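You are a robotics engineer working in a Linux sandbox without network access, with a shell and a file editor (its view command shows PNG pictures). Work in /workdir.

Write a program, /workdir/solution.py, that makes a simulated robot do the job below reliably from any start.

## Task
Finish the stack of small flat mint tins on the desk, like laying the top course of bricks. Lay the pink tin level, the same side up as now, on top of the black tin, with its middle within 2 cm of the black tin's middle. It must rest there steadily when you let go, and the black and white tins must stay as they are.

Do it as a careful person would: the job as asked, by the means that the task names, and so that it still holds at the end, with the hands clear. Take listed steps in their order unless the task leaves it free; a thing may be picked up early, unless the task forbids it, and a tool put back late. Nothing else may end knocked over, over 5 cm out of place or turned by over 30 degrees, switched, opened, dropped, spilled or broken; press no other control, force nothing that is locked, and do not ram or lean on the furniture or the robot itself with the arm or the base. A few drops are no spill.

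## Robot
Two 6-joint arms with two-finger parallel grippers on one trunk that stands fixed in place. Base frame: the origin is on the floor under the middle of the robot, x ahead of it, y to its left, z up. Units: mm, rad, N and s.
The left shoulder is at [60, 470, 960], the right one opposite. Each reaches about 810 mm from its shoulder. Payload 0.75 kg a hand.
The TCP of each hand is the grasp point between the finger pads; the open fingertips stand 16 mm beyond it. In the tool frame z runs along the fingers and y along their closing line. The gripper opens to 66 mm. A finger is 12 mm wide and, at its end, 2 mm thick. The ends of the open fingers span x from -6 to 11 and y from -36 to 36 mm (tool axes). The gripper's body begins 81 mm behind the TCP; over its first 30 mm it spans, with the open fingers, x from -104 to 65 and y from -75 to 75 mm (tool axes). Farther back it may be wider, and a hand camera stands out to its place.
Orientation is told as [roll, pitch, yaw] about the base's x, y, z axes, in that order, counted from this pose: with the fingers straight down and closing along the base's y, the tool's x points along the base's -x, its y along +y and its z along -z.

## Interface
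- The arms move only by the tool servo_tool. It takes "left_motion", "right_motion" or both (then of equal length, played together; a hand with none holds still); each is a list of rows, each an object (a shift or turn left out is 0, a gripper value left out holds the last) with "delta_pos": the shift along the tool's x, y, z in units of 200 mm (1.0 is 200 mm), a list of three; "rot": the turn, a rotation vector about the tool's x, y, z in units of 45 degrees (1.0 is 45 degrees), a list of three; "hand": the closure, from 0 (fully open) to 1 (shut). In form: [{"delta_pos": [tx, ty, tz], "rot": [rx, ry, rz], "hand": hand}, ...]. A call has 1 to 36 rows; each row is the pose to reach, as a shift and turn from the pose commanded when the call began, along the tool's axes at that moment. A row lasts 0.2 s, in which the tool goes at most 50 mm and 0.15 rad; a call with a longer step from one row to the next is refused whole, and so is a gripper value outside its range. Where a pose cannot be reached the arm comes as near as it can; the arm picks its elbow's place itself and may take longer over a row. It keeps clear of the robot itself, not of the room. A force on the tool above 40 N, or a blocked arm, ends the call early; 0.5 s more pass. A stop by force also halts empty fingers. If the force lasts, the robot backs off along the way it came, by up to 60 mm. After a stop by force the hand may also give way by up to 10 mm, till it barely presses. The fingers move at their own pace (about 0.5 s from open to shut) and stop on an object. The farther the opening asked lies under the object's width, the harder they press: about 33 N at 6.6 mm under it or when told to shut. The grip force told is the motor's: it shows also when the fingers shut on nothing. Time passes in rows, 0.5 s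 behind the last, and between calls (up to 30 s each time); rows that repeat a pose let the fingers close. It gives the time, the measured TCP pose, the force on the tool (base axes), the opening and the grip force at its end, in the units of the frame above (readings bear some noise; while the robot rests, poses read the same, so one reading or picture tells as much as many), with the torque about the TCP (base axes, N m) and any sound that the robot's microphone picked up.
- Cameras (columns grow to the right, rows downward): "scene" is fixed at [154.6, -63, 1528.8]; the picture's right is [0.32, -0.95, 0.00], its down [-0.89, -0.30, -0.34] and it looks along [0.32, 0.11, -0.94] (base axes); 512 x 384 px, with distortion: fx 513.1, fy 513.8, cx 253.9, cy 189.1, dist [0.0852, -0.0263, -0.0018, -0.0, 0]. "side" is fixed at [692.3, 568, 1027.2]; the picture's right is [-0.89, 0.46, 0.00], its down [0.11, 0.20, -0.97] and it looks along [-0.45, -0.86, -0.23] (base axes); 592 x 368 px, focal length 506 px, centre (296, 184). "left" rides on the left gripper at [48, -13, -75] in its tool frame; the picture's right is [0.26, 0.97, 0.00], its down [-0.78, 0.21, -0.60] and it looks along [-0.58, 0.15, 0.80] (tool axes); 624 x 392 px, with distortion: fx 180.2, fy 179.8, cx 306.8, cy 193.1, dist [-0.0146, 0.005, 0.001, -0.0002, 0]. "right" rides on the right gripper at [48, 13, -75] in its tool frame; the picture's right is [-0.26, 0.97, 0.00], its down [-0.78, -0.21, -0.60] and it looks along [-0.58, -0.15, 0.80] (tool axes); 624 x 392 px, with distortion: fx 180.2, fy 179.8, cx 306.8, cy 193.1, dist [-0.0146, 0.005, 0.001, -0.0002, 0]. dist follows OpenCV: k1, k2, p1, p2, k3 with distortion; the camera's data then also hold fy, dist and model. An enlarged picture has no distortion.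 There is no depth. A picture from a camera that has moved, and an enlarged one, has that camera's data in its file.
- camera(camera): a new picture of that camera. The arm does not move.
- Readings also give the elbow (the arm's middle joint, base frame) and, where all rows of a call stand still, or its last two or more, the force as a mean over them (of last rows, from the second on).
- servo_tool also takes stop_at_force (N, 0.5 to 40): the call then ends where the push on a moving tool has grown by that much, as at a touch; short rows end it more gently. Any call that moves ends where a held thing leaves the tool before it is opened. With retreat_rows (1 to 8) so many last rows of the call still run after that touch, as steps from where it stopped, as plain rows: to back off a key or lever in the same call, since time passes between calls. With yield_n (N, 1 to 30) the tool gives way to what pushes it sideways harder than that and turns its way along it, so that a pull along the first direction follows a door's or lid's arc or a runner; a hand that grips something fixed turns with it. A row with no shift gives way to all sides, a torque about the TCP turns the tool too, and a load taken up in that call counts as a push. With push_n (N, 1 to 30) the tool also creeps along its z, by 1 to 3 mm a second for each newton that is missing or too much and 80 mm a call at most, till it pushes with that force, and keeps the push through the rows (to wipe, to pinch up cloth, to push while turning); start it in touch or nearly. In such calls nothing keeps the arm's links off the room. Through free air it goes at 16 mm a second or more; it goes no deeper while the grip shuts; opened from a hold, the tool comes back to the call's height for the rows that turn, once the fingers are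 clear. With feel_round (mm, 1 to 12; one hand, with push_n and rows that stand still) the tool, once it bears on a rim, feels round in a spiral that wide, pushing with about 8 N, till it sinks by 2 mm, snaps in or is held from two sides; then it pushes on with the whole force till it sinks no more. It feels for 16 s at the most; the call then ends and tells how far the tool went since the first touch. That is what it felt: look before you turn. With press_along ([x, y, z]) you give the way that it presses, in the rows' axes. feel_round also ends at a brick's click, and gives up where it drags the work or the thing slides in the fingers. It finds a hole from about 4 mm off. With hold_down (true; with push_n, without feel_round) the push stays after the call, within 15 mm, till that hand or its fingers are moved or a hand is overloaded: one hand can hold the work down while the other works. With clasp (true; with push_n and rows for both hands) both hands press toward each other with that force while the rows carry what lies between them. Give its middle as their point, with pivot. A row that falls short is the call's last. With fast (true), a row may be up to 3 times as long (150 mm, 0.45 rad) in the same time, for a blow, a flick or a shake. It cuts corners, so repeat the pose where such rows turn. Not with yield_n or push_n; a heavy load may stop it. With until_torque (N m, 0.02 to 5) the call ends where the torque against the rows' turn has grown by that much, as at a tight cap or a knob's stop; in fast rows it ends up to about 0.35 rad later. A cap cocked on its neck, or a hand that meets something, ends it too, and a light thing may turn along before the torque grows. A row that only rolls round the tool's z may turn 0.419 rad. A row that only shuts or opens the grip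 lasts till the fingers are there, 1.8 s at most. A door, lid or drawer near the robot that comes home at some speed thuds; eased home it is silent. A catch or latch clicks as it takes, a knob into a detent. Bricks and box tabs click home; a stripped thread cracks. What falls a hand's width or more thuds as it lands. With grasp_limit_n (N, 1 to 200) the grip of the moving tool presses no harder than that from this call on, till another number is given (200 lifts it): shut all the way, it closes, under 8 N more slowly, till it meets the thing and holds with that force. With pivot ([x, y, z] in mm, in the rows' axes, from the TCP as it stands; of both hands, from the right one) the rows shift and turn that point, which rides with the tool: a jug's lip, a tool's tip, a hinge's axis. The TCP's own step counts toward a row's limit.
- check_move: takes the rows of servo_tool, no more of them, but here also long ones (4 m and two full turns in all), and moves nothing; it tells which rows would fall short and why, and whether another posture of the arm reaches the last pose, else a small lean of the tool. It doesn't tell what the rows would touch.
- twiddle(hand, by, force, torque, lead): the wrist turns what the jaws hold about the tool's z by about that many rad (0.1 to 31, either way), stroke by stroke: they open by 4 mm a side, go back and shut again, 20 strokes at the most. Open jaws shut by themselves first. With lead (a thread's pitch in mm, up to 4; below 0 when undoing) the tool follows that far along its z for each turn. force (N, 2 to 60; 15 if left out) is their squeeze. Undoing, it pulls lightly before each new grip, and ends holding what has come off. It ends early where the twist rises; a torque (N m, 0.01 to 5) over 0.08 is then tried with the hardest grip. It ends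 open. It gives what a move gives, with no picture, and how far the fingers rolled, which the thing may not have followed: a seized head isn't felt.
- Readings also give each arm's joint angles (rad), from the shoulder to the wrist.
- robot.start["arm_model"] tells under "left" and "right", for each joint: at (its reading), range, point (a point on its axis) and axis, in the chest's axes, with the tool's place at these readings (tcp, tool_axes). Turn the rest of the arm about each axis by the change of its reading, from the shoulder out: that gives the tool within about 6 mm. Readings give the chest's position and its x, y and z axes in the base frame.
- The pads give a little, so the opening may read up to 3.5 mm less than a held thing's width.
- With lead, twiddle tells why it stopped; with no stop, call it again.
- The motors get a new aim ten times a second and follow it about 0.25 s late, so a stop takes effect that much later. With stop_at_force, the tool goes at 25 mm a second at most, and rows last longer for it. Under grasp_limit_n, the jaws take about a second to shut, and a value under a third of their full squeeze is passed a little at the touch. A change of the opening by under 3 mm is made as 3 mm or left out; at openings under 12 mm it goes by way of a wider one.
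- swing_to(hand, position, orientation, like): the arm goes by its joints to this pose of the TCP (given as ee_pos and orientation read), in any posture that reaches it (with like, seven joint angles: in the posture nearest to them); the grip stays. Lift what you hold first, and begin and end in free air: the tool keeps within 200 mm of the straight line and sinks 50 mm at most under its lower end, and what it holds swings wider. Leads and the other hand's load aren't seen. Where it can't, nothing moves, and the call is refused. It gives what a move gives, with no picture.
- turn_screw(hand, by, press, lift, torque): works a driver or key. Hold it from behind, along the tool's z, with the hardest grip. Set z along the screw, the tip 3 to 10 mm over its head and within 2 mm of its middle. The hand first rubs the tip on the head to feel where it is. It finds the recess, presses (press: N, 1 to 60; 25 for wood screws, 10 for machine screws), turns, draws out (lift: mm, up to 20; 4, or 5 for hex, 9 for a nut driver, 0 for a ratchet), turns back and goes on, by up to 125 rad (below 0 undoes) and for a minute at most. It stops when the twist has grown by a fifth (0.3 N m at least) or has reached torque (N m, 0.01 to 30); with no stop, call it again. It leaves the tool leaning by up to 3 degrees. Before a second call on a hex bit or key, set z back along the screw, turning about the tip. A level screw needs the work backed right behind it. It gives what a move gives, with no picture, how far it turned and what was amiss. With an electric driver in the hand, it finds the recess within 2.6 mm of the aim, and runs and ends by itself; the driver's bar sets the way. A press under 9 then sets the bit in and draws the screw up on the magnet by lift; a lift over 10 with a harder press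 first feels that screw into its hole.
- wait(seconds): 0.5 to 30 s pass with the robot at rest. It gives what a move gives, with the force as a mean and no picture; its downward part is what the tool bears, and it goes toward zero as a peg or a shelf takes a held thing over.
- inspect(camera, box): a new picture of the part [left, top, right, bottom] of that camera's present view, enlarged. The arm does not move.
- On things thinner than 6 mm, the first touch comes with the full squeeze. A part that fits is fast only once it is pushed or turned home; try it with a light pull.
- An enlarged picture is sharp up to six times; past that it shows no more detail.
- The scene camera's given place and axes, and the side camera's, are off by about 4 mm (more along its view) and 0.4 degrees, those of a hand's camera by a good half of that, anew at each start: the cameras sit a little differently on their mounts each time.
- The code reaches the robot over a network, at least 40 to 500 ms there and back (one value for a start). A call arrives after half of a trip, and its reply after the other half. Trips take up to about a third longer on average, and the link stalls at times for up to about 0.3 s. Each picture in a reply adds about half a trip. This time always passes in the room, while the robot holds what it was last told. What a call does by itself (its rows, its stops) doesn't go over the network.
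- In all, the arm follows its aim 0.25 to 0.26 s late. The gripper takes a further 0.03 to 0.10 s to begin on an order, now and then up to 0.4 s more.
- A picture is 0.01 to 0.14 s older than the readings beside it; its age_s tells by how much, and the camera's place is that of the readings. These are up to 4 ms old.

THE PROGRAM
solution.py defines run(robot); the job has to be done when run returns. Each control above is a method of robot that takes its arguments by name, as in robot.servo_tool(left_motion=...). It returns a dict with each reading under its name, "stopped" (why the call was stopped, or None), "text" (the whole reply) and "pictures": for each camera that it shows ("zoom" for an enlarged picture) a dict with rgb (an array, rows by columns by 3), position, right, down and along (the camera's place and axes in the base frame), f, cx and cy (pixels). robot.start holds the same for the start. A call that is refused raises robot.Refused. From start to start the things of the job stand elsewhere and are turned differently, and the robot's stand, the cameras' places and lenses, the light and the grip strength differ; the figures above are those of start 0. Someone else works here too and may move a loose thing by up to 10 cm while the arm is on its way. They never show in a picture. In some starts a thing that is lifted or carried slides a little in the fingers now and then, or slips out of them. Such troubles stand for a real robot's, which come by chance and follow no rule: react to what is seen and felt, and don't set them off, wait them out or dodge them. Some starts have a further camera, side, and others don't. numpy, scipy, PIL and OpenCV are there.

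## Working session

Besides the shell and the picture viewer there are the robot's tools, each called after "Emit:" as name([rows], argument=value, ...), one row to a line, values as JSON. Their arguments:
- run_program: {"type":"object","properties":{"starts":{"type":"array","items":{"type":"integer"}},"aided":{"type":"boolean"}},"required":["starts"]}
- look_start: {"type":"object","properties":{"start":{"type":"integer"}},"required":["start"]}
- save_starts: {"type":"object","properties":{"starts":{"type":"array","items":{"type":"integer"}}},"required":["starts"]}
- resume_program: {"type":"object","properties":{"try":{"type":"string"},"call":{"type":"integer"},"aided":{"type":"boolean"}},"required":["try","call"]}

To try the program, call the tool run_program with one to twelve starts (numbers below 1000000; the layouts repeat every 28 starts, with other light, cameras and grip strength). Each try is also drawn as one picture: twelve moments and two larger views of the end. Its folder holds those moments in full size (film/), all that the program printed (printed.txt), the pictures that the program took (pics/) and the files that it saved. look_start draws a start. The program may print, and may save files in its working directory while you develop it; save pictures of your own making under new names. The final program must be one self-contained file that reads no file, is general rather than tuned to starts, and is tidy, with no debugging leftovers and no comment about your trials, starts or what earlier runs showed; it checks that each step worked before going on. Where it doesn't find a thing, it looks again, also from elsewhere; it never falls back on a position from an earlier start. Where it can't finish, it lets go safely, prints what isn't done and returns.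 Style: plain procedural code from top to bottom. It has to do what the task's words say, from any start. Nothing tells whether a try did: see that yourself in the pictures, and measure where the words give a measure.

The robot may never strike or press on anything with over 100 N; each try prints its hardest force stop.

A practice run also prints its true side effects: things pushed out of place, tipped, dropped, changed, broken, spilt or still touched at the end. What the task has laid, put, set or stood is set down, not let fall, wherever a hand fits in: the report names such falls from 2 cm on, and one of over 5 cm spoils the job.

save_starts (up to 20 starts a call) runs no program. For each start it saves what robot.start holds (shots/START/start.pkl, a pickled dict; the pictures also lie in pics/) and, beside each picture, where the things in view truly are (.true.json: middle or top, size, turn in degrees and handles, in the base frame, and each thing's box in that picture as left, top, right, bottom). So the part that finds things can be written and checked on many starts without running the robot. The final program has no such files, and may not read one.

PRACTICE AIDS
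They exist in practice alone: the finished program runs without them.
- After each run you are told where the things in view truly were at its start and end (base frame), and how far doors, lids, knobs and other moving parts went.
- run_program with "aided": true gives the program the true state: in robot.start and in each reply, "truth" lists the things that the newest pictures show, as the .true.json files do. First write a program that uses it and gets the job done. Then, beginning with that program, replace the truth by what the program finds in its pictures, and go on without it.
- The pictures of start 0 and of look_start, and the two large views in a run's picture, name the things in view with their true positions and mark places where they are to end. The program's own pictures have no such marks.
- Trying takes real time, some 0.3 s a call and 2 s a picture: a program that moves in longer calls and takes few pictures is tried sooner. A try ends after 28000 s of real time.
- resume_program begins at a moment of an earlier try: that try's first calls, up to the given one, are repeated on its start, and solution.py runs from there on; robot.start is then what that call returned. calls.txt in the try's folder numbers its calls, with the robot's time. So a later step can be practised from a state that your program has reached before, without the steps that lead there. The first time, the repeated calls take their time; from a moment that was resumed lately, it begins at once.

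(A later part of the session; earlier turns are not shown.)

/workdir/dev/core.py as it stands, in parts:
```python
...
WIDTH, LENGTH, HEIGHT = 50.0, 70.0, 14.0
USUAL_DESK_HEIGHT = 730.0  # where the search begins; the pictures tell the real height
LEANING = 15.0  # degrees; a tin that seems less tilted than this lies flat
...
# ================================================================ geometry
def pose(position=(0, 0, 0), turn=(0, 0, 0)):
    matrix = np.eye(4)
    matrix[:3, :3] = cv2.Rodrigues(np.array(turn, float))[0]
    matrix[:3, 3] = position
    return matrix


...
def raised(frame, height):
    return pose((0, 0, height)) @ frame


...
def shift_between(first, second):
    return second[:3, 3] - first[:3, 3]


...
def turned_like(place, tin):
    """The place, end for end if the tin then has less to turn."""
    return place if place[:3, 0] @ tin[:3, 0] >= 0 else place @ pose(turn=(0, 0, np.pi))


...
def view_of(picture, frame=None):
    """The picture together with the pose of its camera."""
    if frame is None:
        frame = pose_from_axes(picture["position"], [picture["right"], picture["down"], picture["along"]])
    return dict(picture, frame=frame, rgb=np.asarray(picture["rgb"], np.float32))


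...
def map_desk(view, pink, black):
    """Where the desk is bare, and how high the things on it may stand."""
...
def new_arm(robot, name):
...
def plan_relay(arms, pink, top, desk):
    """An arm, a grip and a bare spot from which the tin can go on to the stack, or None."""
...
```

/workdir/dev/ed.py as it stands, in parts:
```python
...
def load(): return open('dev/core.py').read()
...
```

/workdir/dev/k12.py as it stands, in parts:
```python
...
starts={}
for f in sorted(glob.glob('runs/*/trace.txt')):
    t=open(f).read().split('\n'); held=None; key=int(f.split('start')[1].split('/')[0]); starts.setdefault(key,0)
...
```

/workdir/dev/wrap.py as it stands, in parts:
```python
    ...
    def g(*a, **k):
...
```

View /workdir/v/k14.png

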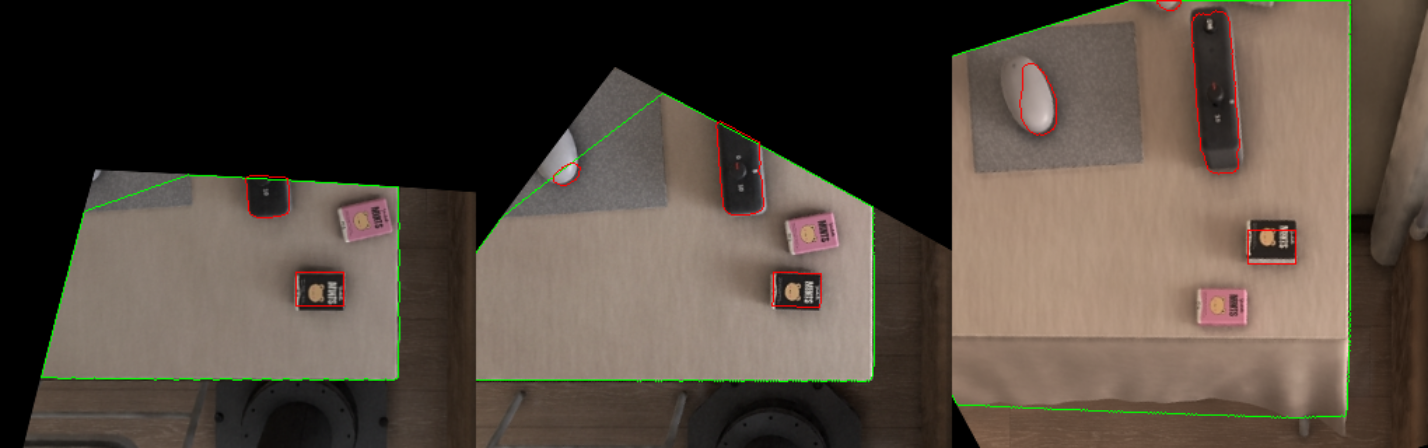

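```bash
cd /workdir && export OMP_NUM_THREADS=1 && cat > dev/k15.py <<'EOF'
import sys,glob,pickle,re,numpy as np,cv2
sys.path.insert(0,'dev'); import core as C
np.set_printoptions(precision=0,suppress=True,linewidth=200)
import os
if not os.path.exists('v/scenes.pkl') or len(sys.argv)>1:
    S={}
    for f in sorted(glob.glob('runs/*/trace.txt')):
        if int(f[5:8])<9 or f.startswith('runs/017'): continue
        key=int(f.split('start')[1].split('/')[0])
        m=re.search(r'^=survey \(<\[([^\]]*)\] \[([^\]]*)\]>, <\[([^\]]*)\] \[([^\]]*)\]',open(f).read(),re.M)
        if key in S or not m: continue
        v=[np.array(g.split(),float) for g in m.groups()]
        L=pickle.load(open(f.replace('trace.txt','log.pkl'),'rb'))
        pic=[r for n,k,r in L if n=='camera' and k['camera']=='scene'][0]['pictures']['scene']
        st=dict(L[0][2]); st['pictures']={h:dict(st['pictures'][h],rgb=st['pictures'][h]['rgb'][:2,:2]) for h in ('left','right')} if 'left' in st['pictures'] else None
        if st['pictures']: S[key]=(pic,C.pose(v[0],(0,0,np.radians(v[1][2]))),C.pose(v[2],(0,0,np.radians(v[3][2]))),st)
    pickle.dump(S,open('v/scenes.pkl','wb'))
S=pickle.load(open('v/scenes.pkl','rb'))
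class R: pass
for key,(pic,pink,black,st) in sorted(S.items()):
    d=C.map_desk(C.view_of(pic),pink,black); r=R(); r.start=st
    arms=[C.new_arm(r,h) for h in ('left','right')]; top=C.turned_like(C.raised(black,14),pink)
    e=[250+2*np.argmax(d[k][:,225])-black[0,3] for k in ('bare','top')]
    ey=-450+2*np.argmax(d['top'][155])-black[1,3]
    p=C.plan_relay(arms,pink,top,d)
    d['bare'][:int((black[0,3]-250)/2)]=1
    q=C.plan_relay(arms,pink,top,d)
    print(key,round(black[0,3]),'cam',np.array(pic['position']),'edge',np.array(e),round(ey),'spot',p and C.shift_between(black,p[2])[:2],'free',q and C.shift_between(black,q[2])[:2])
EOF
timeout 550 python dev/k15.py
```

```text
0 480 cam [ 155.  -63. 1529.] edge [-190. -216.] -111 spot [-88.  48.] free [-88.  48.]
1 476 cam [ 234. -142. 1561.] edge [-146. -174.] -112 spot None free None
2 529 cam [ 510.  -91. 1560.] edge [-129. -131.] -78 spot [-72.  96.] free [-88.  80.]
3 479 cam [ 586.   -8. 1533.] edge [-129. -129.] -110 spot [-72.  96.] free [-88.  48.]
4 480 cam [ 173.  -53. 1568.] edge [-174. -208.] -109 spot [-88.  32.] free [-88.  32.]
5 527 cam [ 614.   14. 1602.] edge [-129. -131.] -110 spot None free None
6 528 cam [ 173. -130. 1533.] edge [-200. -224.] -112 spot [-88.   0.] free [-88.   0.]
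7 534 cam [ 465.  -44. 1613.] edge [-130. -136.] -109 spot [-72.  96.] free [-88.  64.]
8 523 cam [ 679.  -96. 1522.] edge [-129. -129.] -111 spot [-72.  96.] free [-88.  32.]
9 484 cam [ 138.   52. 1562.] edge [-190. -218.] -110 spot [-88.  48.] free [-88.  48.]
10 480 cam [ 123.  125. 1523.] edge [-192. -224.] -109 spot [-88.  32.] free [-88.  32.]
12 477 cam [ 585.  -86. 1560.] edge [-129. -131.] -111 spot [-40.  96.] free [-88.   0.]
13 527 cam [ 671.  125. 1545.] edge [-129. -129.] -110 spot [-72.  96.] free [-88.  80.]
14 527 cam [ 324.  -94. 1572.] edge [-151. -181.] -111 spot [-88.  64.] free [-88.  64.]
15 536 cam [ 200.  -26. 1565.] edge [-180. -206.] -110 spot [-88.  80.] free [-88.  80.]
17 524 cam [ 491. -196. 1584.] edge [-130. -132.] -129 spot [-72.  96.] free [-88.  64.]
18 476 cam [ 272.  216. 1581.] edge [-152. -166.] -196 spot [-88.  48.] free [-88.  48.]
19 531 cam [ 154.  210. 1544.] edge [-197. -231.] -170 spot [-88.  80.] free [-88.  80.]
20 490 cam [ 421.   97. 1613.] edge [-128. -136.] -113 spot [-72.  96.] free [-88.  48.]
21 529 cam [ 288.   43. 1594.] edge [-165. -187.] -110 spot [-88.  64.] free [-88.  64.]
22 532 cam [ 234.   18. 1576.] edge [-182. -204.] -111 spot [-88.  64.] free [-88.  64.]
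23 479 cam [ 433. -105. 1554.] edge [-129. -129.] -110 spot [-72.  96.] free [-88.  16.]
24 529 cam [ 658.   91. 1547.] edge [-129. -131.] -111 spot [-72.  96.] free [-88.  64.]
26 533 cam [ 312.  -92. 1569.] edge [-155. -185.] -110 spot [-88.  64.] free [-88.  64.]
29 486 cam [ 125.  -71. 1514.] edge [-200. -224.] -111 spot None free None
38 484 cam [ 462. -198. 1894.] edge [-130. -134.] -134 spot [-56.  96.] free [-88.   0.]
44 480 cam [ 310.  -77. 1581.] edge [-140. -162.] -110 spot [-40.  96.] free [-88.  48.]
45 524 cam [ 661.  -63. 1547.] edge [-130. -130.] -110 spot [-72.  96.] free [-88.  64.]
49 532 cam [ 558.   29. 1596.] edge [-128. -130.] -110 spot [-72.  96.] free [-88.  64.]
50 531 cam [ 256.  -80. 1591.] edge [-169. -201.] -111 spot [-88.  64.] free [-88.  64.]
51 483 cam [ 260.  -93. 1548.] edge [-151. -193.] -110 spot [-88.  16.] free [-88.  16.]
54 532 cam [ 392.  -51. 1577.] edge [-138. -156.] -111 spot [-72.  96.] free [-88.  64.]
55 478 cam [ 596.  122. 1576.] edge [-126. -128.] -112 spot [-72.  96.] free [-88.  48.]
61 527 cam [ 418.  100. 1624.] edge [-131. -145.] -111 spot None free None
62 527 cam [ 112.   10. 1512.] edge [-213. -243.] -112 spot [-88.   0.] free [-88.   0.]
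64 527 cam [ 662.   85. 1520.] edge [-127. -129.] -110 spot [-72.  96.] free [-88.  32.]
66 482 cam [ 138. -186. 1520.] edge [-152. -204.] -119 spot [-88.   0.] free [-88.   0.]
67 532 cam [ 173.   42. 1563.] edge [-200. -222.] -110 spot [-88.  64.] free [-88.  64.]
68 488 cam [ 574.   16. 1550.] edge [-128. -130.] -110 spot [-72.  96.] free [-88.  16.]
73 531 cam [ 205.  -43. 1553.] edge [-189. -251.] -110 spot [-88.  48.] free [-88.  48.]
85 476 cam [ 420.   -8. 1568.] edge [-130. -132.] -111 spot None free None
89 524 cam [ 828.  587. 2062.] edge [-130. -130.] -120 spot [-72.  96.] free [-88.  48.]
95 535 cam [ 204.  -39. 1567.] edge [-191. -213.] -110 spot [-88.  48.] free [-88.  48.]
113 473 cam [ 476. -181. 1559.] edge [-129. -131.] -121 spot None free None
117 531 cam [ 533.  236. 1590.] edge [-129. -131.] -178 spot None free None
123 529 cam [ 601.  284. 1806.] edge [-131. -133.] -170 spot [-72.  96.] free [-88.  48.]
141 479 cam [ 364.    6. 1565.] edge [-129. -143.] -110 spot None free None
145 531 cam [ 363.  194. 1600.] edge [-145. -159.] -127 spot [-88.  64.] free [-88.  64.]
169 480 cam [ 164. -124. 1534.] edge [-184. -210.] -110 spot None free None
173 526 cam [ 685.  366. 1790.] edge [-132. -132.] -114 spot None free None
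196 483 cam [ 493. -109. 1542.] edge [-129. -129.] -28 spot [-72.  96.] free [-88.  48.]
197 476 cam [ 544. -132. 1563.] edge [-130. -130.] -111 spot None free None
198 525 cam [ 617.  -45. 1536.] edge [-131. -133.] -110 spot [-72.  96.] free [-88.  64.]
199 475 cam [ 459.   19. 1589.] edge [-131. -131.] -110 spot [-40.  96.] free [-88.  48.]
200 484 cam [ 459.  -20. 1585.] edge [-130. -132.] -109 spot [-56.  96.] free [-88.  48.]
201 534 cam [ 531.  270. 1580.] edge [-128. -130.] -113 spot None free None
202 535 cam [ 132. -123. 1519.] edge [-213. -239.] -111 spot [-88.   0.] free [-88.   0.]
203 542 cam [ 388. -179. 1566.] edge [-136. -156.] -122 spot [-72.  96.] free [-88.  80.]
204 521 cam [ 611.  191. 1509.] edge [-129. -131.] -117 spot [-72.  96.] free [-88.  48.]
207 533 cam [ 341.  110. 1598.] edge [-149. -165.] -111 spot [-88.  48.] free [-88.  48.]
208 483 cam [ 170.  -74. 1533.] edge [-163. -207.] -112 spot [-88.  16.] free [-88.  16.]
225 477 cam [ 647. -141. 1537.] edge [-129. -131.] -111 spot None free None
```

```bash
cd /workdir && wc -l dev/core.py && sed -n 1,360p dev/core.py
```

```text
1027 dev/core.py
"""Lay the pink mint tin on top of the black one.

The fixed camera gives the layout of the desk. The hand cameras then guide the
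fingers by the print on the lids, which also shows how the hand really stands.
Poses are 4 x 4 matrices in mm. A tin's frame lies in the middle of its lid,
with x across it, y along it and z out of the lid.
"""
from itertools import product

import cv2
import numpy as np
from numpy.linalg import inv, norm
from numpy.polynomial.polynomial import polyvander2d
from scipy.spatial.transform import Rotation

# ---------------------------------------------------------------- the tins
WIDTH, LENGTH, HEIGHT = 50.0, 70.0, 14.0
USUAL_DESK_HEIGHT = 730.0  # where the search begins; the pictures tell the real height
LEANING = 15.0  # degrees; a tin that seems less tilted than this lies flat

# The print on both lids as ink coverage, in cells of 1 x 2 mm.
SHADES = " .:-=+*#%@"
PRINT = np.array([[SHADES.index(cell) / 9 for cell in line] for line in (
    "            -*.--     ++  .*#*-             ",
    "             *-#+++**+#*+*+*#+**            ",
    "             =+*.:::.:::::.::::.            ",
    "              .                             ",
    "       +++- =+++:++.++:=+-+++++.-++=.       ",
    "       %@@#.%@@%-@%:@@**@+=#@#=+@%#@#       ",
    "       %@%@-@%@%-@%:@@%#@+ *@* -%@*:.       ",
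    "       %@+@#@+@%-@%:@@%@@+ *@*  :+@@=       ",
    "       %@-%@%-@%-@%:@@+@@+ *@* +@*=@%.      ",
    "      .%@:#@#:@%-@%:@@-%@+ *@* :%@@@+       ",
    "       .. ... .. .. .. ... ...   ...        ",
    "                                            ",
    "            ....            ....            ",
    "          .*@@@@*: ...... .*%@%@#:          ",
    "          *@@-:#%%%@@@@@@%%%#-:%@#          ",
    "          -%#*#@@@@@@@@@@@@@@#*#%=          ",
    "          .*@@@@@@@@@@@@@@@@@@@@*.          ",
    "          *@@@@@@@@@@@@@@@@@@@@@@#.         ",
    "         :@@@@@@@@@@@@@@@@@@@@@@@@:         ",
    "         .%@@@@@@@@@@@@@@@@@@@@@@%:         ",
    "          =@@@@@@@@%*##*%@@@@@@@@=          ",
    "           -#@@@@@@@@@@@@@@@@@@#:           ",
    "             :+%@@@@@@@@@@@@%*:             ",
    "                .-=+*****+-:.               ",
    "                                            ",
    "                                            ",
    "   .:::::...:::.:::::.::..:::.:::.:.        ",
    "   .............:..:.......:...........     ",
    "   ....................... ............     ",
    "             ..:-==++++++==-::.             ",
    "**++++++**##%@@@%*+#**%@%##@@@@%%##***++***#",
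    "%%%%%%%%%%%%%%%%%++*++#%=#-%%%%%%%%%%%%%%%@@",
)], np.float32)
LETTER_ROWS = slice(4, 10)
INK_OF_ROW = np.repeat([0, 1, 0, 2], [12, 13, 4, 3])
INKS = np.dstack([PRINT * (INK_OF_ROW == ink)[:, None] for ink in range(3)])
DESK_COLOUR = (150, 130, 115)
COLOURS = {  # body, letters, bear, band
    "pink": ((165, 98, 118), (42, 36, 32), (175, 135, 92), (170, 162, 146)),
    "black": ((30, 26, 25), (180, 172, 158), (180, 140, 95), (178, 170, 154)),
}

# --------------------------------------------------------------- the robot
JOINTS = [0, 1, 3, 4, 5, 6]
SHOULDER = 1
# How far a joint's command runs on, either way, before friction lets it move.
SLACK = np.array([0.0022, 0.020, 0.006, 0.0015, 0.0035, 0.0025])
PATH_ROWS, SPARE_ROWS = 26, 7  # of one call: for the way itself, and for taking up slack
WRIST = np.array([0.0, 0.0, -200.0])
EASY_REACH, FULL_REACH = 550.0, 592.0
FINGERTIPS, TIP_WIDTH = np.array([2.5, 0.0, 16.0]), 17.0
OPEN = 66.0
FINGERS_DOWN = np.diag([-1.0, 1.0, -1.0, 1.0])
# Straight edges of a finger's outline: two ends and the outward direction.
FINGER_EDGES = (
    ((-1.2, 0.0, 14.7), (-20.6, 5.33, -39.3), (-1, 0, 0)),
    ((0.7, 0.0, 15.93), (5.7, 0.0, 15.93), (0, 0, 1)),
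    ((9.7, 4.76, 10.7), (18.0, 21.18, -29.3), (1, 0, 0)),
)

# ---------------------------------------------------------------- the plan
MAP_CORNER, MAP_CELLS, MAP_CELL = np.array([250.0, -450.0]), (320, 470), 2.0
LEANS = np.radians([-25, -10, 0, 10, 15, 20, 25, 30, 35, 45, 55, 65])
BEST_LEAN = np.radians(15)
LOOKING_LEAN = np.radians(35)
GRIP_DEPTH = 11.0  # of the fingers' lowest corners, which must stay clear of what bears the tin
CLEARANCE = 17.0
CARRY_HEIGHT = 24.0
RUN_UP = 7.0
GOOD_ENOUGH = 12.0
ROUNDS = 20


# ================================================================ geometry
def pose(position=(0, 0, 0), turn=(0, 0, 0)):
    matrix = np.eye(4)
    matrix[:3, :3] = cv2.Rodrigues(np.array(turn, float))[0]
    matrix[:3, 3] = position
    return matrix


def pose_from_axes(position, axes):
    return pose(position, Rotation.from_matrix(np.transpose(axes)).as_rotvec())


def transform(frame, points):
    return np.asarray(points, float) @ frame[:3, :3].T + frame[:3, 3]


def raised(frame, height):
    return pose((0, 0, height)) @ frame


def turn_between(first, second):
    return Rotation.from_matrix(first[:3, :3].T @ second[:3, :3]).as_rotvec()


def shift_between(first, second):
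    return second[:3, 3] - first[:3, 3]


def blend(first, second, count):
    """The poses that lead from the first to the second in equal steps."""
    shift, turn = shift_between(first, second), turn_between(first, second)
    return [pose(shift * part) @ first @ pose(turn=turn * part)
            for part in np.arange(1, count + 1) / count]


def yaw_of(frame):
    return np.arctan2(frame[1, 0] - frame[0, 1], frame[0, 0] + frame[1, 1])


def tilt_of(frame):
    return np.degrees(np.arccos(np.clip(frame[2, 2], -1, 1)))


def levelled(tin):
    return pose(tin[:3, 3], (0, 0, yaw_of(tin)))


def turned_like(place, tin):
    """The place, end for end if the tin then has less to turn."""
    return place if place[:3, 0] @ tin[:3, 0] >= 0 else place @ pose(turn=(0, 0, np.pi))


def lattice(xs, ys, zs):
    return np.stack(np.meshgrid(xs, ys, zs, indexing="ij"), -1).reshape(-1, 3).astype(float)


def sheet(width, length, cell):
    """Cell centres on a lid's plane, laid out like a picture of the lid."""
    x, y = np.meshgrid(np.arange(cell / 2, width, cell) - width / 2,
                       length / 2 - np.arange(cell / 2, length, cell))
    return np.dstack([x, y, np.zeros_like(x)])


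def tin_points(margin=0.0, depths=(HEIGHT,)):
    return lattice(np.linspace(-1, 1, 9) * (WIDTH / 2 + margin),
                   np.linspace(-1, 1, 11) * (LENGTH / 2 + margin), -np.array(depths))


def lowest_of(tin):
    return transform(tin, tin_points(-2))[:, 2].min()


def within_outline(points):
    """Which of these points, given in a tin's frame, lie over or under its lid."""
    return (np.abs(points[..., :2]) < (WIDTH / 2, LENGTH / 2)).all(-1)


def overlaps(first, second):
    return within_outline(transform(inv(second) @ first, tin_points(8, (0,)))).any()


def hand_points(gap):
    """Points on the fingers and, with room to spare, on the rail, the rear bracket and the camera."""
    parts = [lattice(np.linspace(-38, 38, 5), np.linspace(-78, 78, 11), [-71]),
             lattice(np.linspace(-108, -60, 4), np.linspace(-30, 30, 4), [-80]),
             lattice([45, 70], np.linspace(-30, 30, 4), [-57])]
    for back in np.arange(0, 90, 3.0):
        taper = min(back, 62)
        outer = gap / 2 + 3 + 0.41 * taper
        parts.append(lattice(np.linspace(-1 - 0.35 * taper, 9 + 0.35 * taper, 5),
                             [-outer, -gap / 2, gap / 2, outer], [FINGERTIPS[2] - back]))
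    return np.vstack(parts)


def finger_outline(gap):
    """Points on the fingers' outline, with the directions along it and out of it."""
    rows = []
    for side, (first, last, outward) in product(([1, -1, 1], [1, 1, 1]), np.array(FINGER_EDGES)):
        for point in np.linspace(first, last, 6 + int(norm(last - first) / 3)):
            rows.append([(point + (0, gap / 2, 0)) * side, (last - first) * side / 100, outward])
    return np.swapaxes(rows, 0, 1)


PRINTED_AREA = sheet(PRINT.shape[1], 2 * PRINT.shape[0], 0.5)
OPEN_HAND, SHUT_HAND = hand_points(OPEN), hand_points(0.0)


# ================================================================ pictures
def view_of(picture, frame=None):
    """The picture together with the pose of its camera."""
    if frame is None:
        frame = pose_from_axes(picture["position"], [picture["right"], picture["down"], picture["along"]])
    return dict(picture, frame=frame, rgb=np.asarray(picture["rgb"], np.float32))


def project(view, points):
    local = transform(inv(view["frame"]), points)
    depth = np.maximum(local[..., 2], 1.0)
    x, y = np.clip(local[..., 0] / depth, -2, 2), np.clip(local[..., 1] / depth, -1.5, 1.5)
    if "dist" in view:
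        k1, k2, p1, p2, k3 = view["dist"]
        r2 = x * x + y * y
        bulge = 1 + r2 * (k1 + r2 * (k2 + r2 * k3))
        bulge = np.maximum(bulge, 0.7)
        x, y = (x * bulge + 2 * p1 * x * y + p2 * (r2 + 2 * x * x),
                y * bulge + 2 * p2 * x * y + p1 * (r2 + 2 * y * y))
    return np.stack([view["cx"] + view["f"] * x, view["cy"] + view.get("fy", view["f"]) * y], -1)


def sample(image, pixels):
    return cv2.remap(image, pixels.astype(np.float32), None, cv2.INTER_LINEAR)


def blur(image, sigma_x, sigma_y=None):
    return cv2.GaussianBlur(image, (0, 0), sigma_x, sigmaY=sigma_y or sigma_x)


def disc(size):
    return cv2.getStructuringElement(cv2.MORPH_ELLIPSE, (size, size))


def features(rgb):
    """Brightness and two colour contrasts, at half size."""
    mix = np.float32([[0.33, 2, 0], [0.33, -2, 2], [0.33, 0, -2]])
    return blur(cv2.resize(rgb, None, fx=0.5, fy=0.5, interpolation=cv2.INTER_AREA) @ mix, 0.8)


def enlarge(robot, camera, view, points):
    """A new, enlarged view of the points, or None if they are out of the picture."""
    pixels = project(view, points)
    size = view["rgb"].shape[1::-1]
    low, high = np.clip(pixels.min(0), 0, size), np.clip(pixels.max(0), 0, size)
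    if min(high - low) < 20:
        return None
    reply = robot.inspect(camera=camera, box=[int(value) for value in (*low, *high)])
    return view_of(reply["pictures"]["zoom"], view["frame"])


def search_lid(view, kind, plane, size, angles, count):
    """The poses on a plane where the picture looks most like that lid."""
    body, *inks = np.float32(COLOURS[kind])
    lid = np.full((84, 84, 3), DESK_COLOUR, np.float32)
    lid[7:77, 17:67] = body
    lid[10:74, 20:64] += np.repeat(INKS, 2, axis=0) @ (inks - body)
    lid[72:77, 17:67] = inks[2]
    flat = features(sample(view["rgb"], project(view, transform(plane, sheet(*size, 1.0)))))
    scores = np.array([
        cv2.matchTemplate(flat, features(cv2.warpAffine(
            lid, cv2.getRotationMatrix2D((41.5, 41.5), float(angle), 1), (84, 84),
            borderMode=cv2.BORDER_REPLICATE)), cv2.TM_CCOEFF_NORMED) for angle in angles])
    found = []
    for _ in range(count):
        index, row, column = np.unravel_index(np.argmax(scores), scores.shape)
        if scores[index, row, column] < 0.3:
            break
        position = (2 * column + 42 - size[0] / 2, size[1] / 2 - 2 * row - 42, 0)
        found.append(plane @ pose(position, (0, 0, np.radians(angles[index]))))
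        scores[:, max(row - 12, 0):row + 13, max(column - 12, 0):column + 13] = -1
    return found


def lid_cells(view, tin, sigma):
    """The colours that the picture has in the cells of the print, if the tin lies so."""
    flat = sample(view["rgb"], project(view, transform(tin, PRINTED_AREA)))
    flat = cv2.resize(flat, PRINT.shape[::-1], interpolation=cv2.INTER_AREA)
    return blur(flat, sigma, sigma / 2).reshape(-1, 3).astype(float)


def nudged(view, tin, step):
    """The tin shifted and turned in its plane, moved along the line of sight, and tilted."""
    ray = shift_between(view["frame"], tin)
    return pose(ray * step[3] / 30) @ tin @ pose((*step[:2], 0), step[[4, 5, 2]] / 25)


def unexplained(cells, weight, span):
    cells = (cells - cells.mean(0)) * weight
    return (cells - span @ (span.T @ cells)).ravel() / (cells.std() + 1)


def fit_lid(view, kind, tin, may_tilt):
    """Align the print with the picture, coarse to fine. Gives the tin's pose and a match up to 1."""
    across, down = np.meshgrid(np.linspace(-1, 1, PRINT.shape[1]), np.linspace(-1, 1, PRINT.shape[0]))
    most = 6 if may_tilt else 4
    for sigma, free, degree in ((3.0, 3, 1), (2.0, 4, 2), (1.4, most, 2), (0.9, most, 2)):
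        lighting = polyvander2d(across, down, (degree, degree))
        basis = np.dstack([blur(INKS, sigma, sigma / 2), lighting]).reshape(PRINT.size, -1)
        weight = np.ones((PRINT.size, 1))
        for _ in range(12):
            seen = lid_cells(view, tin, sigma)
            for _ in range(2):
                colours = np.linalg.lstsq(basis * weight, seen * weight, rcond=None)[0]
                miss = norm(seen - basis @ colours, axis=1, keepdims=True)
                weight = 1 / np.hypot(1, miss / (3 * np.median(miss) + 1))
            span = np.linalg.qr(basis * weight)[0]
            error = unexplained(seen, weight, span)
            nearby = [lid_cells(view, nudged(view, tin, 0.2 * axis), sigma) for axis in np.eye(6)[:free]]
            slopes = np.column_stack([(unexplained(cells, weight, span) - error) / 0.2 for cells in nearby])
            step = np.pad(-np.linalg.lstsq(slopes, error, rcond=None)[0], (0, 6 - free))
            tin = nudged(view, tin, step / max(1, np.abs(step).max() / 2.5))
            if np.abs(step).max() < 0.03 * sigma:
                break
    letters, body = colours[0], colours[3]
    if not (letters.sum() > 20 if kind == "black" else letters.sum() < -20 and body[0] > 1.1 * body[1]):
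        return tin, 0.0
    whole = 1 - norm(miss * weight) ** 2 / (norm((seen - seen.mean(0)) * weight) ** 2 + 1e-6)
    # The strokes of the large letters tell a lid from other things of like colours.
    first, second = (np.diff(image.reshape(PRINT.shape)[LETTER_ROWS]).ravel()
                     for image in (seen @ letters, basis[:, 0]))
    return tin, min(whole, first @ second / (norm(first) * norm(second) + 1e-6))


def find_lid(view, kind, guess):
    """The tin's pose near a guess, or None if its lid does not show there."""
    seeds = search_lid(view, kind, guess, (160, 160), range(-24, 25, 6), 1) + [guess]
    seeds += [seeds[0] @ pose(turn=tilt * axis) for axis in np.eye(3)[:2] for tilt in (-0.5, 0.5)]
    best, highest = None, 0.88
    for seed in seeds:
        tin, match = fit_lid(view, kind, seed, True)
        if match > highest:
            best, highest = tin, match
        # From afar two tilts look much alike, so a tilted fit is weighed against all others.
        if match > 0.95 and tilt_of(inv(guess) @ tin) < LEANING:
            break
    return best


def remounted(view, error):
    """The view with its camera shifted and turned, in units of a mount's usual error."""
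    return dict(view, frame=view["frame"] @ pose(3 * error[:3], 0.004 * error[3:]))


def fit_camera_mount(view, gap):
    """The hand camera's true pose in the tool frame, from the outline of the fingers, or None."""
    points, along, outward = finger_outline(gap)
    grey = blur(view["rgb"].mean(2), 0.8)
    error = np.zeros(6)
    for window in view["f"] * np.array([0.07, 0.04, 0.02, 0.012]):
        pixels, ahead, outside = project(remounted(view, error), [points, points + along, points + outward])
        normals = (ahead - pixels)[:, ::-1] * (-1, 1)
        normals /= norm(normals, axis=1, keepdims=True)
        normals *= np.sign(((outside - pixels) * normals).sum(1, keepdims=True))
        probes = pixels[:, None] + np.arange(-window, window, 0.25)[:, None] * normals[:, None]
        inside = sample(grey, probes - normals[:, None])
        rise = sample(grey, probes + normals[:, None]) - inside
```

```bash
cd /workdir && sed -n 360,700p dev/core.py
```

```text
        rise = sample(grey, probes + normals[:, None]) - inside
        edges = np.arange(len(points)), np.argmax(rise / np.sqrt(inside + 20), axis=1)
        in_picture = (pixels > 8).all(1) & (pixels < np.subtract(grey.shape[::-1], 9)).all(1)
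        seen = in_picture & (rise[edges] > 5)
        for _ in range(8):
            miss, *nearby = (((project(remounted(view, guess), points) - probes[edges]) * normals).sum(1)
                             for guess in [error, *(error + 0.01 * np.eye(6))])
            slopes = (nearby - miss) / 0.01
            weighted = slopes * seen / (1 + (6 * miss / window) ** 2)
            error -= np.linalg.solve(weighted @ slopes.T + np.eye(6), weighted @ miss + error)
    agree = seen & (np.abs(miss) < 0.8)
    return remounted(view, error)["frame"] if agree.sum() > 0.78 * in_picture.sum() else None


def map_desk(view, pink, black):
    """Where the desk is bare, and how high the things on it may stand."""
    level = black[2, 3] - 2 * HEIGHT
    rgb = blur(view["rgb"], 1.2) + 1
    around = sample(rgb, project(view, transform(black, sheet(150, 150, 5.0))))
    ratio = rgb / np.median(around.reshape(-1, 3), axis=0)
    bright = ratio.mean(2)
    grey = (ratio[..., 2] - ratio[..., 0]) / bright > 0.1
    desk_like = cv2.morphologyEx(np.uint8(~grey & (bright > 0.68)), cv2.MORPH_OPEN, disc(5))
    labels = cv2.connectedComponents(desk_like)[1]
    tins = np.zeros_like(desk_like)
    for tin in (pink, black):
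        corners = project(view, transform(tin, tin_points(7, (0, tin[2, 3] - level))))
        cv2.fillConvexPoly(tins, cv2.convexHull(np.int32(corners.round())), 1)
    beside = labels[(cv2.dilate(tins, disc(31)) & desk_like) > 0]
    desk = np.uint8(labels == np.argmax(np.bincount(beside, minlength=2)[1:]) + 1) | tins
    top = cv2.fillConvexPoly(np.zeros_like(desk), cv2.convexHull(cv2.findNonZero(desk)), 1)
    # Dark and whitish things stand up; mid grey is the flat mouse mat or a shadow.
    things = np.uint8((bright < np.where(grey, 0.52, 0.36)) | grey & (bright > 0.98)) & top & (1 - tins)
    things = cv2.morphologyEx(things, cv2.MORPH_CLOSE, disc(3))
    things = cv2.morphologyEx(cv2.morphologyEx(things, cv2.MORPH_OPEN, disc(9)), cv2.MORPH_CLOSE, disc(13))

    ground = lattice(*(corner + MAP_CELL * np.arange(count) for corner, count in zip(MAP_CORNER, MAP_CELLS)),
                     [level]).reshape(*MAP_CELLS, 3)
    covered = [sample(things, project(view, ground + (0, 0, height))) for height in range(5, 65, 10)]
    heights = np.float32(13 * np.cumprod(covered, axis=0).sum(0))
    heights = cv2.dilate(heights, disc(5))
    on_stack = within_outline(transform(inv(black), ground))
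    heights[on_stack] = np.maximum(heights[on_stack], 2 * HEIGHT)
    return {
        "level": level,
        "bare": sample(desk, project(view, ground)),
        "top": sample(top, project(view, ground)),
        "heights": {margin: cv2.dilate(heights, disc(margin + 1)) for margin in (0, 4, 10)},
    }


# ==================================================================== arms
def new_arm(robot, name):
    start = robot.start
    model = start["arm_model"][name]
    chest = np.array(start["chest position"])
    axes = np.array(model["axis"])[JOINTS]
    tool = pose(start[name + "_ee_pos"],
                Rotation.from_euler("xyz", start[name + "_orientation"]).as_rotvec()) @ FINGERS_DOWN
    lens = view_of(start["pictures"].get(name) or robot.camera(camera=name)["pictures"][name])
    arm = {
        "name": name,
        "side": 1 if name == "left" else -1,
        "axes": axes / norm(axes, axis=1, keepdims=True),
        "pivots": np.array(model["point"])[JOINTS] + chest,
        "zero": np.array(model["at"])[JOINTS],
        "home": pose_from_axes(model["tcp"] + chest, model["tool_axes"]),
        "lead": SLACK * (0, 1, 0, 0, 0, 0),  # where each command stands within its slack
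        "skew": np.eye(4),  # how the hand is really turned against its readings
        "lens": dict(lens, frame=inv(tool) @ lens["frame"]),
        "calibrated": False,
        "blocked": 0,
    }
    take_readings(arm, start)
    return arm


def take_readings(arm, reply):
    arm["joints"] = np.array(reply[arm["name"] + "_joint angles"])[JOINTS]
    arm["gap"] = reply[arm["name"] + "_finger_gap"]


def forward(arm, joints):
    """The tool's pose at these joint angles, and its Jacobian."""
    frame, axes, pivots = np.eye(4), [], []
    for axis, pivot, angle in zip(arm["axes"], arm["pivots"], joints - arm["zero"]):
        axes.append(frame[:3, :3] @ axis)
        pivots.append(transform(frame, pivot))
        frame = frame @ pose(pivot, axis * angle) @ pose(-pivot)
    tool = frame @ arm["home"]
    return tool, np.hstack([np.cross(axes, tool[:3, 3] - pivots), axes]).T


def reach_of(arm, tool):
    """How far the arm is stretched. A low wrist counts for more, as the shoulder nears its stop."""
    wrist = transform(tool, WRIST) - arm["pivots"][SHOULDER]
    return norm(wrist) + 0.3 * max(-42 - wrist[2], 0)


def inverse(arm, goal, joints):
    """Joint angles for a pose. At the end of its reach the hand leans to get there."""
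    for _ in range(100):
        if reach_of(arm, goal) <= FULL_REACH:
            break
        axis = np.cross(WRIST, transform(inv(goal), arm["pivots"][SHOULDER]))
        goal = goal @ pose(FINGERTIPS, 0.003 * axis / norm(axis)) @ pose(-FINGERTIPS)
    scale = np.repeat([1.0, 200.0], 3)
    for _ in range(30):
        tool, jacobian = forward(arm, joints)
        error = scale * np.r_[shift_between(tool, goal), tool[:3, :3] @ turn_between(tool, goal)]
        if norm(error) < 0.02:
            break
        jacobian = scale[:, None] * jacobian
        step = np.linalg.solve(jacobian.T @ jacobian + 25 * np.eye(6), jacobian.T @ error)
        joints = joints + step / max(1, np.abs(step).max() / 0.2)
    return joints


def tool_of(arm):
    return forward(arm, arm["joints"])[0] @ arm["skew"]


def command(robot, arm, aims, lead, closure=None):
    """Send the arm through joint commands that end with this lead. False if it was stopped."""
    origin = forward(arm, arm["joints"] + arm["lead"])[0]
    rows = []
    for aim in aims + 3 * aims[-1:]:
        tool = forward(arm, aim)[0]
        rows.append({"delta_pos": ((inv(origin) @ tool)[:3, 3] / 200).tolist(),
                     "rot": (turn_between(origin, tool) / (np.pi / 4)).tolist()})
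        if closure is not None:
            rows[-1]["hand"] = closure
    try:
        reply = robot.servo_tool(**{arm["name"] + "_motion": rows})
    except robot.Refused:
        return False
    take_readings(arm, reply)
    arm["lead"] = 0 * lead if reply["stopped"] else lead
    return not reply["stopped"]


def follow(robot, arm, path):
    """Go through joint angles, taking up each joint's slack where it changes direction."""
    aims, joints, lead = [], arm["joints"], arm["lead"]
    for index, following in enumerate(path):
        change, before = following - joints, lead
        lead = np.where(np.abs(change) > 0.0004, SLACK * np.sign(change), lead)
        if not aims or lead[SHOULDER] != before[SHOULDER] and len(aims) - index < SPARE_ROWS:
            aims.append(joints + lead)
        aims.append(following + lead)
        joints = following
    return command(robot, arm, aims, lead)


def move(robot, arm, goal, step=22.0):
    """Move the tool along a straight line, so many mm a row. False if it was stopped."""
    goal = goal @ inv(arm["skew"])
    gap, stops = arm["gap"], 0
    for _ in range(8):
        tool = forward(arm, arm["joints"])[0]
        count = 1 + int(max(norm(shift_between(tool, goal)) / step, norm(turn_between(tool, goal)) / 0.09))
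        path = [arm["joints"]]
        for waypoint in blend(tool, goal, count)[:PATH_ROWS]:
            path.append(inverse(arm, waypoint, path[-1]))
        if not follow(robot, arm, path[1:]):
            # The elbow's friction alone can stop a stretched arm, so that gets a slower try.
            stretched = reach_of(arm, tool_of(arm)) > EASY_REACH
            stops, step = stops + 1, step / 2
            if abs(arm["gap"] - gap) > 3:
                return False
            if stops > 2 or not stretched:
                arm["blocked"] += 1
                return False
        elif count < len(path):
            return True
    return False


def settle(robot, arm, goal, step, tolerance):
    """Move, and correct until the readings agree. False if the tool is not there."""
    for _ in range(3):
        if not move(robot, arm, goal, step):
            return False
        if norm(shift_between(tool_of(arm), goal)) < tolerance:
            return True
    return norm(shift_between(tool_of(arm), goal)) < tolerance + 6


def set_fingers(robot, arm, closure):
    for _ in range(3):
        before = arm["gap"]
        command(robot, arm, [arm["joints"] + arm["lead"]], arm["lead"], closure)
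        if min(abs(arm["gap"] - before), abs(arm["gap"] - OPEN * (1 - closure))) < 1:
            return


def holds_tin(arm):
    return WIDTH - 6 < arm["gap"] < WIDTH + 5


def touch_down(robot, arm, depth):
    """Sink by the soft shoulder alone until it stalls. False if nothing bears the hand that far down."""
    lowest = tool_of(arm)[2, 3] - depth
    angles = []
    while tool_of(arm)[2, 3] > lowest:
        if not follow(robot, arm, [arm["joints"] + 0.005 * np.eye(6)[SHOULDER]]):
            return False
        angles.append(arm["joints"][SHOULDER])
        if len(angles) > 3 and angles[-1] - angles[-4] < 0.007:
            return True
    return False


def ease_off(robot, arm):
    """Take the push off the shoulder, within its slack, so that the hand stays put."""
    slack = np.eye(6)[SHOULDER] * arm["lead"]
    command(robot, arm, [arm["joints"] + arm["lead"] - 1.3 * slack], arm["lead"] - 0.8 * slack)


def park(robot, arm, position=(300, 400, 1000)):
    """Rise clear of everything on the desk, then draw back out of the camera's view."""
    goal = pose(np.multiply(position, (1, arm["side"], 1))) @ FINGERS_DOWN
    for _ in range(3):
        tool = tool_of(arm)
        if norm(shift_between(tool, goal)) < 25:
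            break
        rise = USUAL_DESK_HEIGHT + 150 - tool[2, 3]
        if rise < 10 or move(robot, arm, raised(tool, rise), 12.0):
            move(robot, arm, goal)
    if arm["gap"] < OPEN - 2:
        set_fingers(robot, arm, 0.0)


# ================================================================= looking
def look(robot, arm, kind, guess):
    """A tin's pose as the hand camera sees it, or None if it is not near the guess."""
    tool = tool_of(arm)
    guess = inv(tool) @ guess
    zoom = enlarge(robot, arm["name"], arm["lens"], transform(guess, tin_points(22, (0,))))
    tin = None if zoom is None else find_lid(zoom, kind, guess)
    return None if tin is None else tool @ tin


def sight(robot, arm, kind, expected, tolerance):
    """Look at a tin whose turn is known, and learn from it how the hand is really turned.

    Gives the tin's pose, or None if it is no longer where it was expected.
    """
    seen = look(robot, arm, kind, expected)
    if seen is None or norm(turn_between(seen, expected)) > np.radians(17):
        return None
    in_tool = inv(tool_of(arm)) @ seen
    reading = forward(arm, arm["joints"])[0]
    skew = pose(turn=turn_between(reading, expected @ inv(in_tool)))
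    tin = reading @ skew @ in_tool
    if norm(shift_between(expected, tin)[:2]) > tolerance:
        return None
    arm["skew"] = skew
    return tin


def locate(robot, camera, view, kind):
    """Search a whole picture for a tin and confirm it in an enlarged one."""
    plane = pose((560, 20, USUAL_DESK_HEIGHT + 1.5 * HEIGHT))
    for guess in search_lid(view, kind, plane, (620, 920), range(0, 360, 10), 3):
        zoom = enlarge(robot, camera, view, transform(guess, tin_points(25, (0,))))
        tin = None if zoom is None else find_lid(zoom, kind, guess)
        if tin is not None and abs(tin[2, 3] - plane[2, 3]) < 70:
            lies_flat = camera == "scene" and tilt_of(tin) < LEANING
            return fit_lid(zoom, kind, levelled(tin), False)[0] if lies_flat else tin
    return None


def scout(robot, arms, kind):
    """Search the desk with the hand cameras."""
    for x, y in ((520, 180), (450, 50), (550, 280)):
        for arm in arms:
            above = pose((x, arm["side"] * y, USUAL_DESK_HEIGHT + 210))
            tin = None
            if move(robot, arm, above @ grip_pose(LOOKING_LEAN, arm["side"])):
                picture = robot.camera(camera=arm["name"])["pictures"][arm["name"]]
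                tin = locate(robot, arm["name"], view_of(picture, tool_of(arm) @ arm["lens"]["frame"]), kind)
            if tin is not None and tilt_of(tin) < LEANING:
                tin = sight(robot, arm, kind, levelled(tin), 60)
            park(robot, arm)
            if tin is not None:
                return tin
    return None


def survey(robot, arms, last_black):
    """Clear the view and give both tins' poses and a map of the desk, or None."""
    for arm in arms:
        park(robot, arm)
    for retry in (False, True):
        view = view_of(robot.camera(camera="scene")["pictures"]["scene"])
        pink, black = locate(robot, "scene", view, "pink"), locate(robot, "scene", view, "black")
        if pink is None and retry:
            pink = scout(robot, arms, "pink")
        if pink is None:
            continue
        if last_black is not None and overlaps(pink, last_black) and (black is None or overlaps(pink, black)):
            black = last_black  # A lid that the pink tin covers, even in part, cannot be measured.
        if black is None and retry:
            black = scout(robot, arms, "black")
        if black is None or tilt_of(black) > LEANING:
            continue
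        # The distance along the view is the least certain; the tin rests on the desk or on the stack.
        gap = lowest_of(pink) - black[2, 3]
        if gap < -HEIGHT or norm(shift_between(pink, black)[:2]) > WIDTH:
            gap += 2 * HEIGHT
        ray = shift_between(view["frame"], pink)
        pink = pose(-ray * gap / ray[2]) @ pink
        return pink, black, map_desk(view, pink, black)
    return None


# ================================================================ planning
def map_cells(points):
    cells = np.int32(np.round((points[:, :2] - MAP_CORNER) / MAP_CELL))
    return tuple(np.clip(cells, 0, np.subtract(MAP_CELLS, 1)).T)


def is_clear(desk, points, margin=4):
    return (points[:, 2] >= desk["level"] + desk["heights"][margin][map_cells(points)] - 0.5).all()


def lies_within(area, tin, margin):
    return area[map_cells(transform(tin, tin_points(margin)))].all()


def grip_pose(lean, end):
    """The tool in a tin's frame: closing across it, leaning toward one end, camera uppermost."""
    depth = GRIP_DEPTH - TIP_WIDTH / 2 * abs(np.sin(lean))
    return (pose((0, 0, -depth), (0, 0, end * np.pi / 2)) @ FINGERS_DOWN
            @ pose(turn=(0, lean, 0)) @ pose(-FINGERTIPS))


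GRIPS = [(((lean - BEST_LEAN) / 0.3) ** 2, grip_pose(lean, end)) for lean in LEANS for end in (-1, 1)]
```

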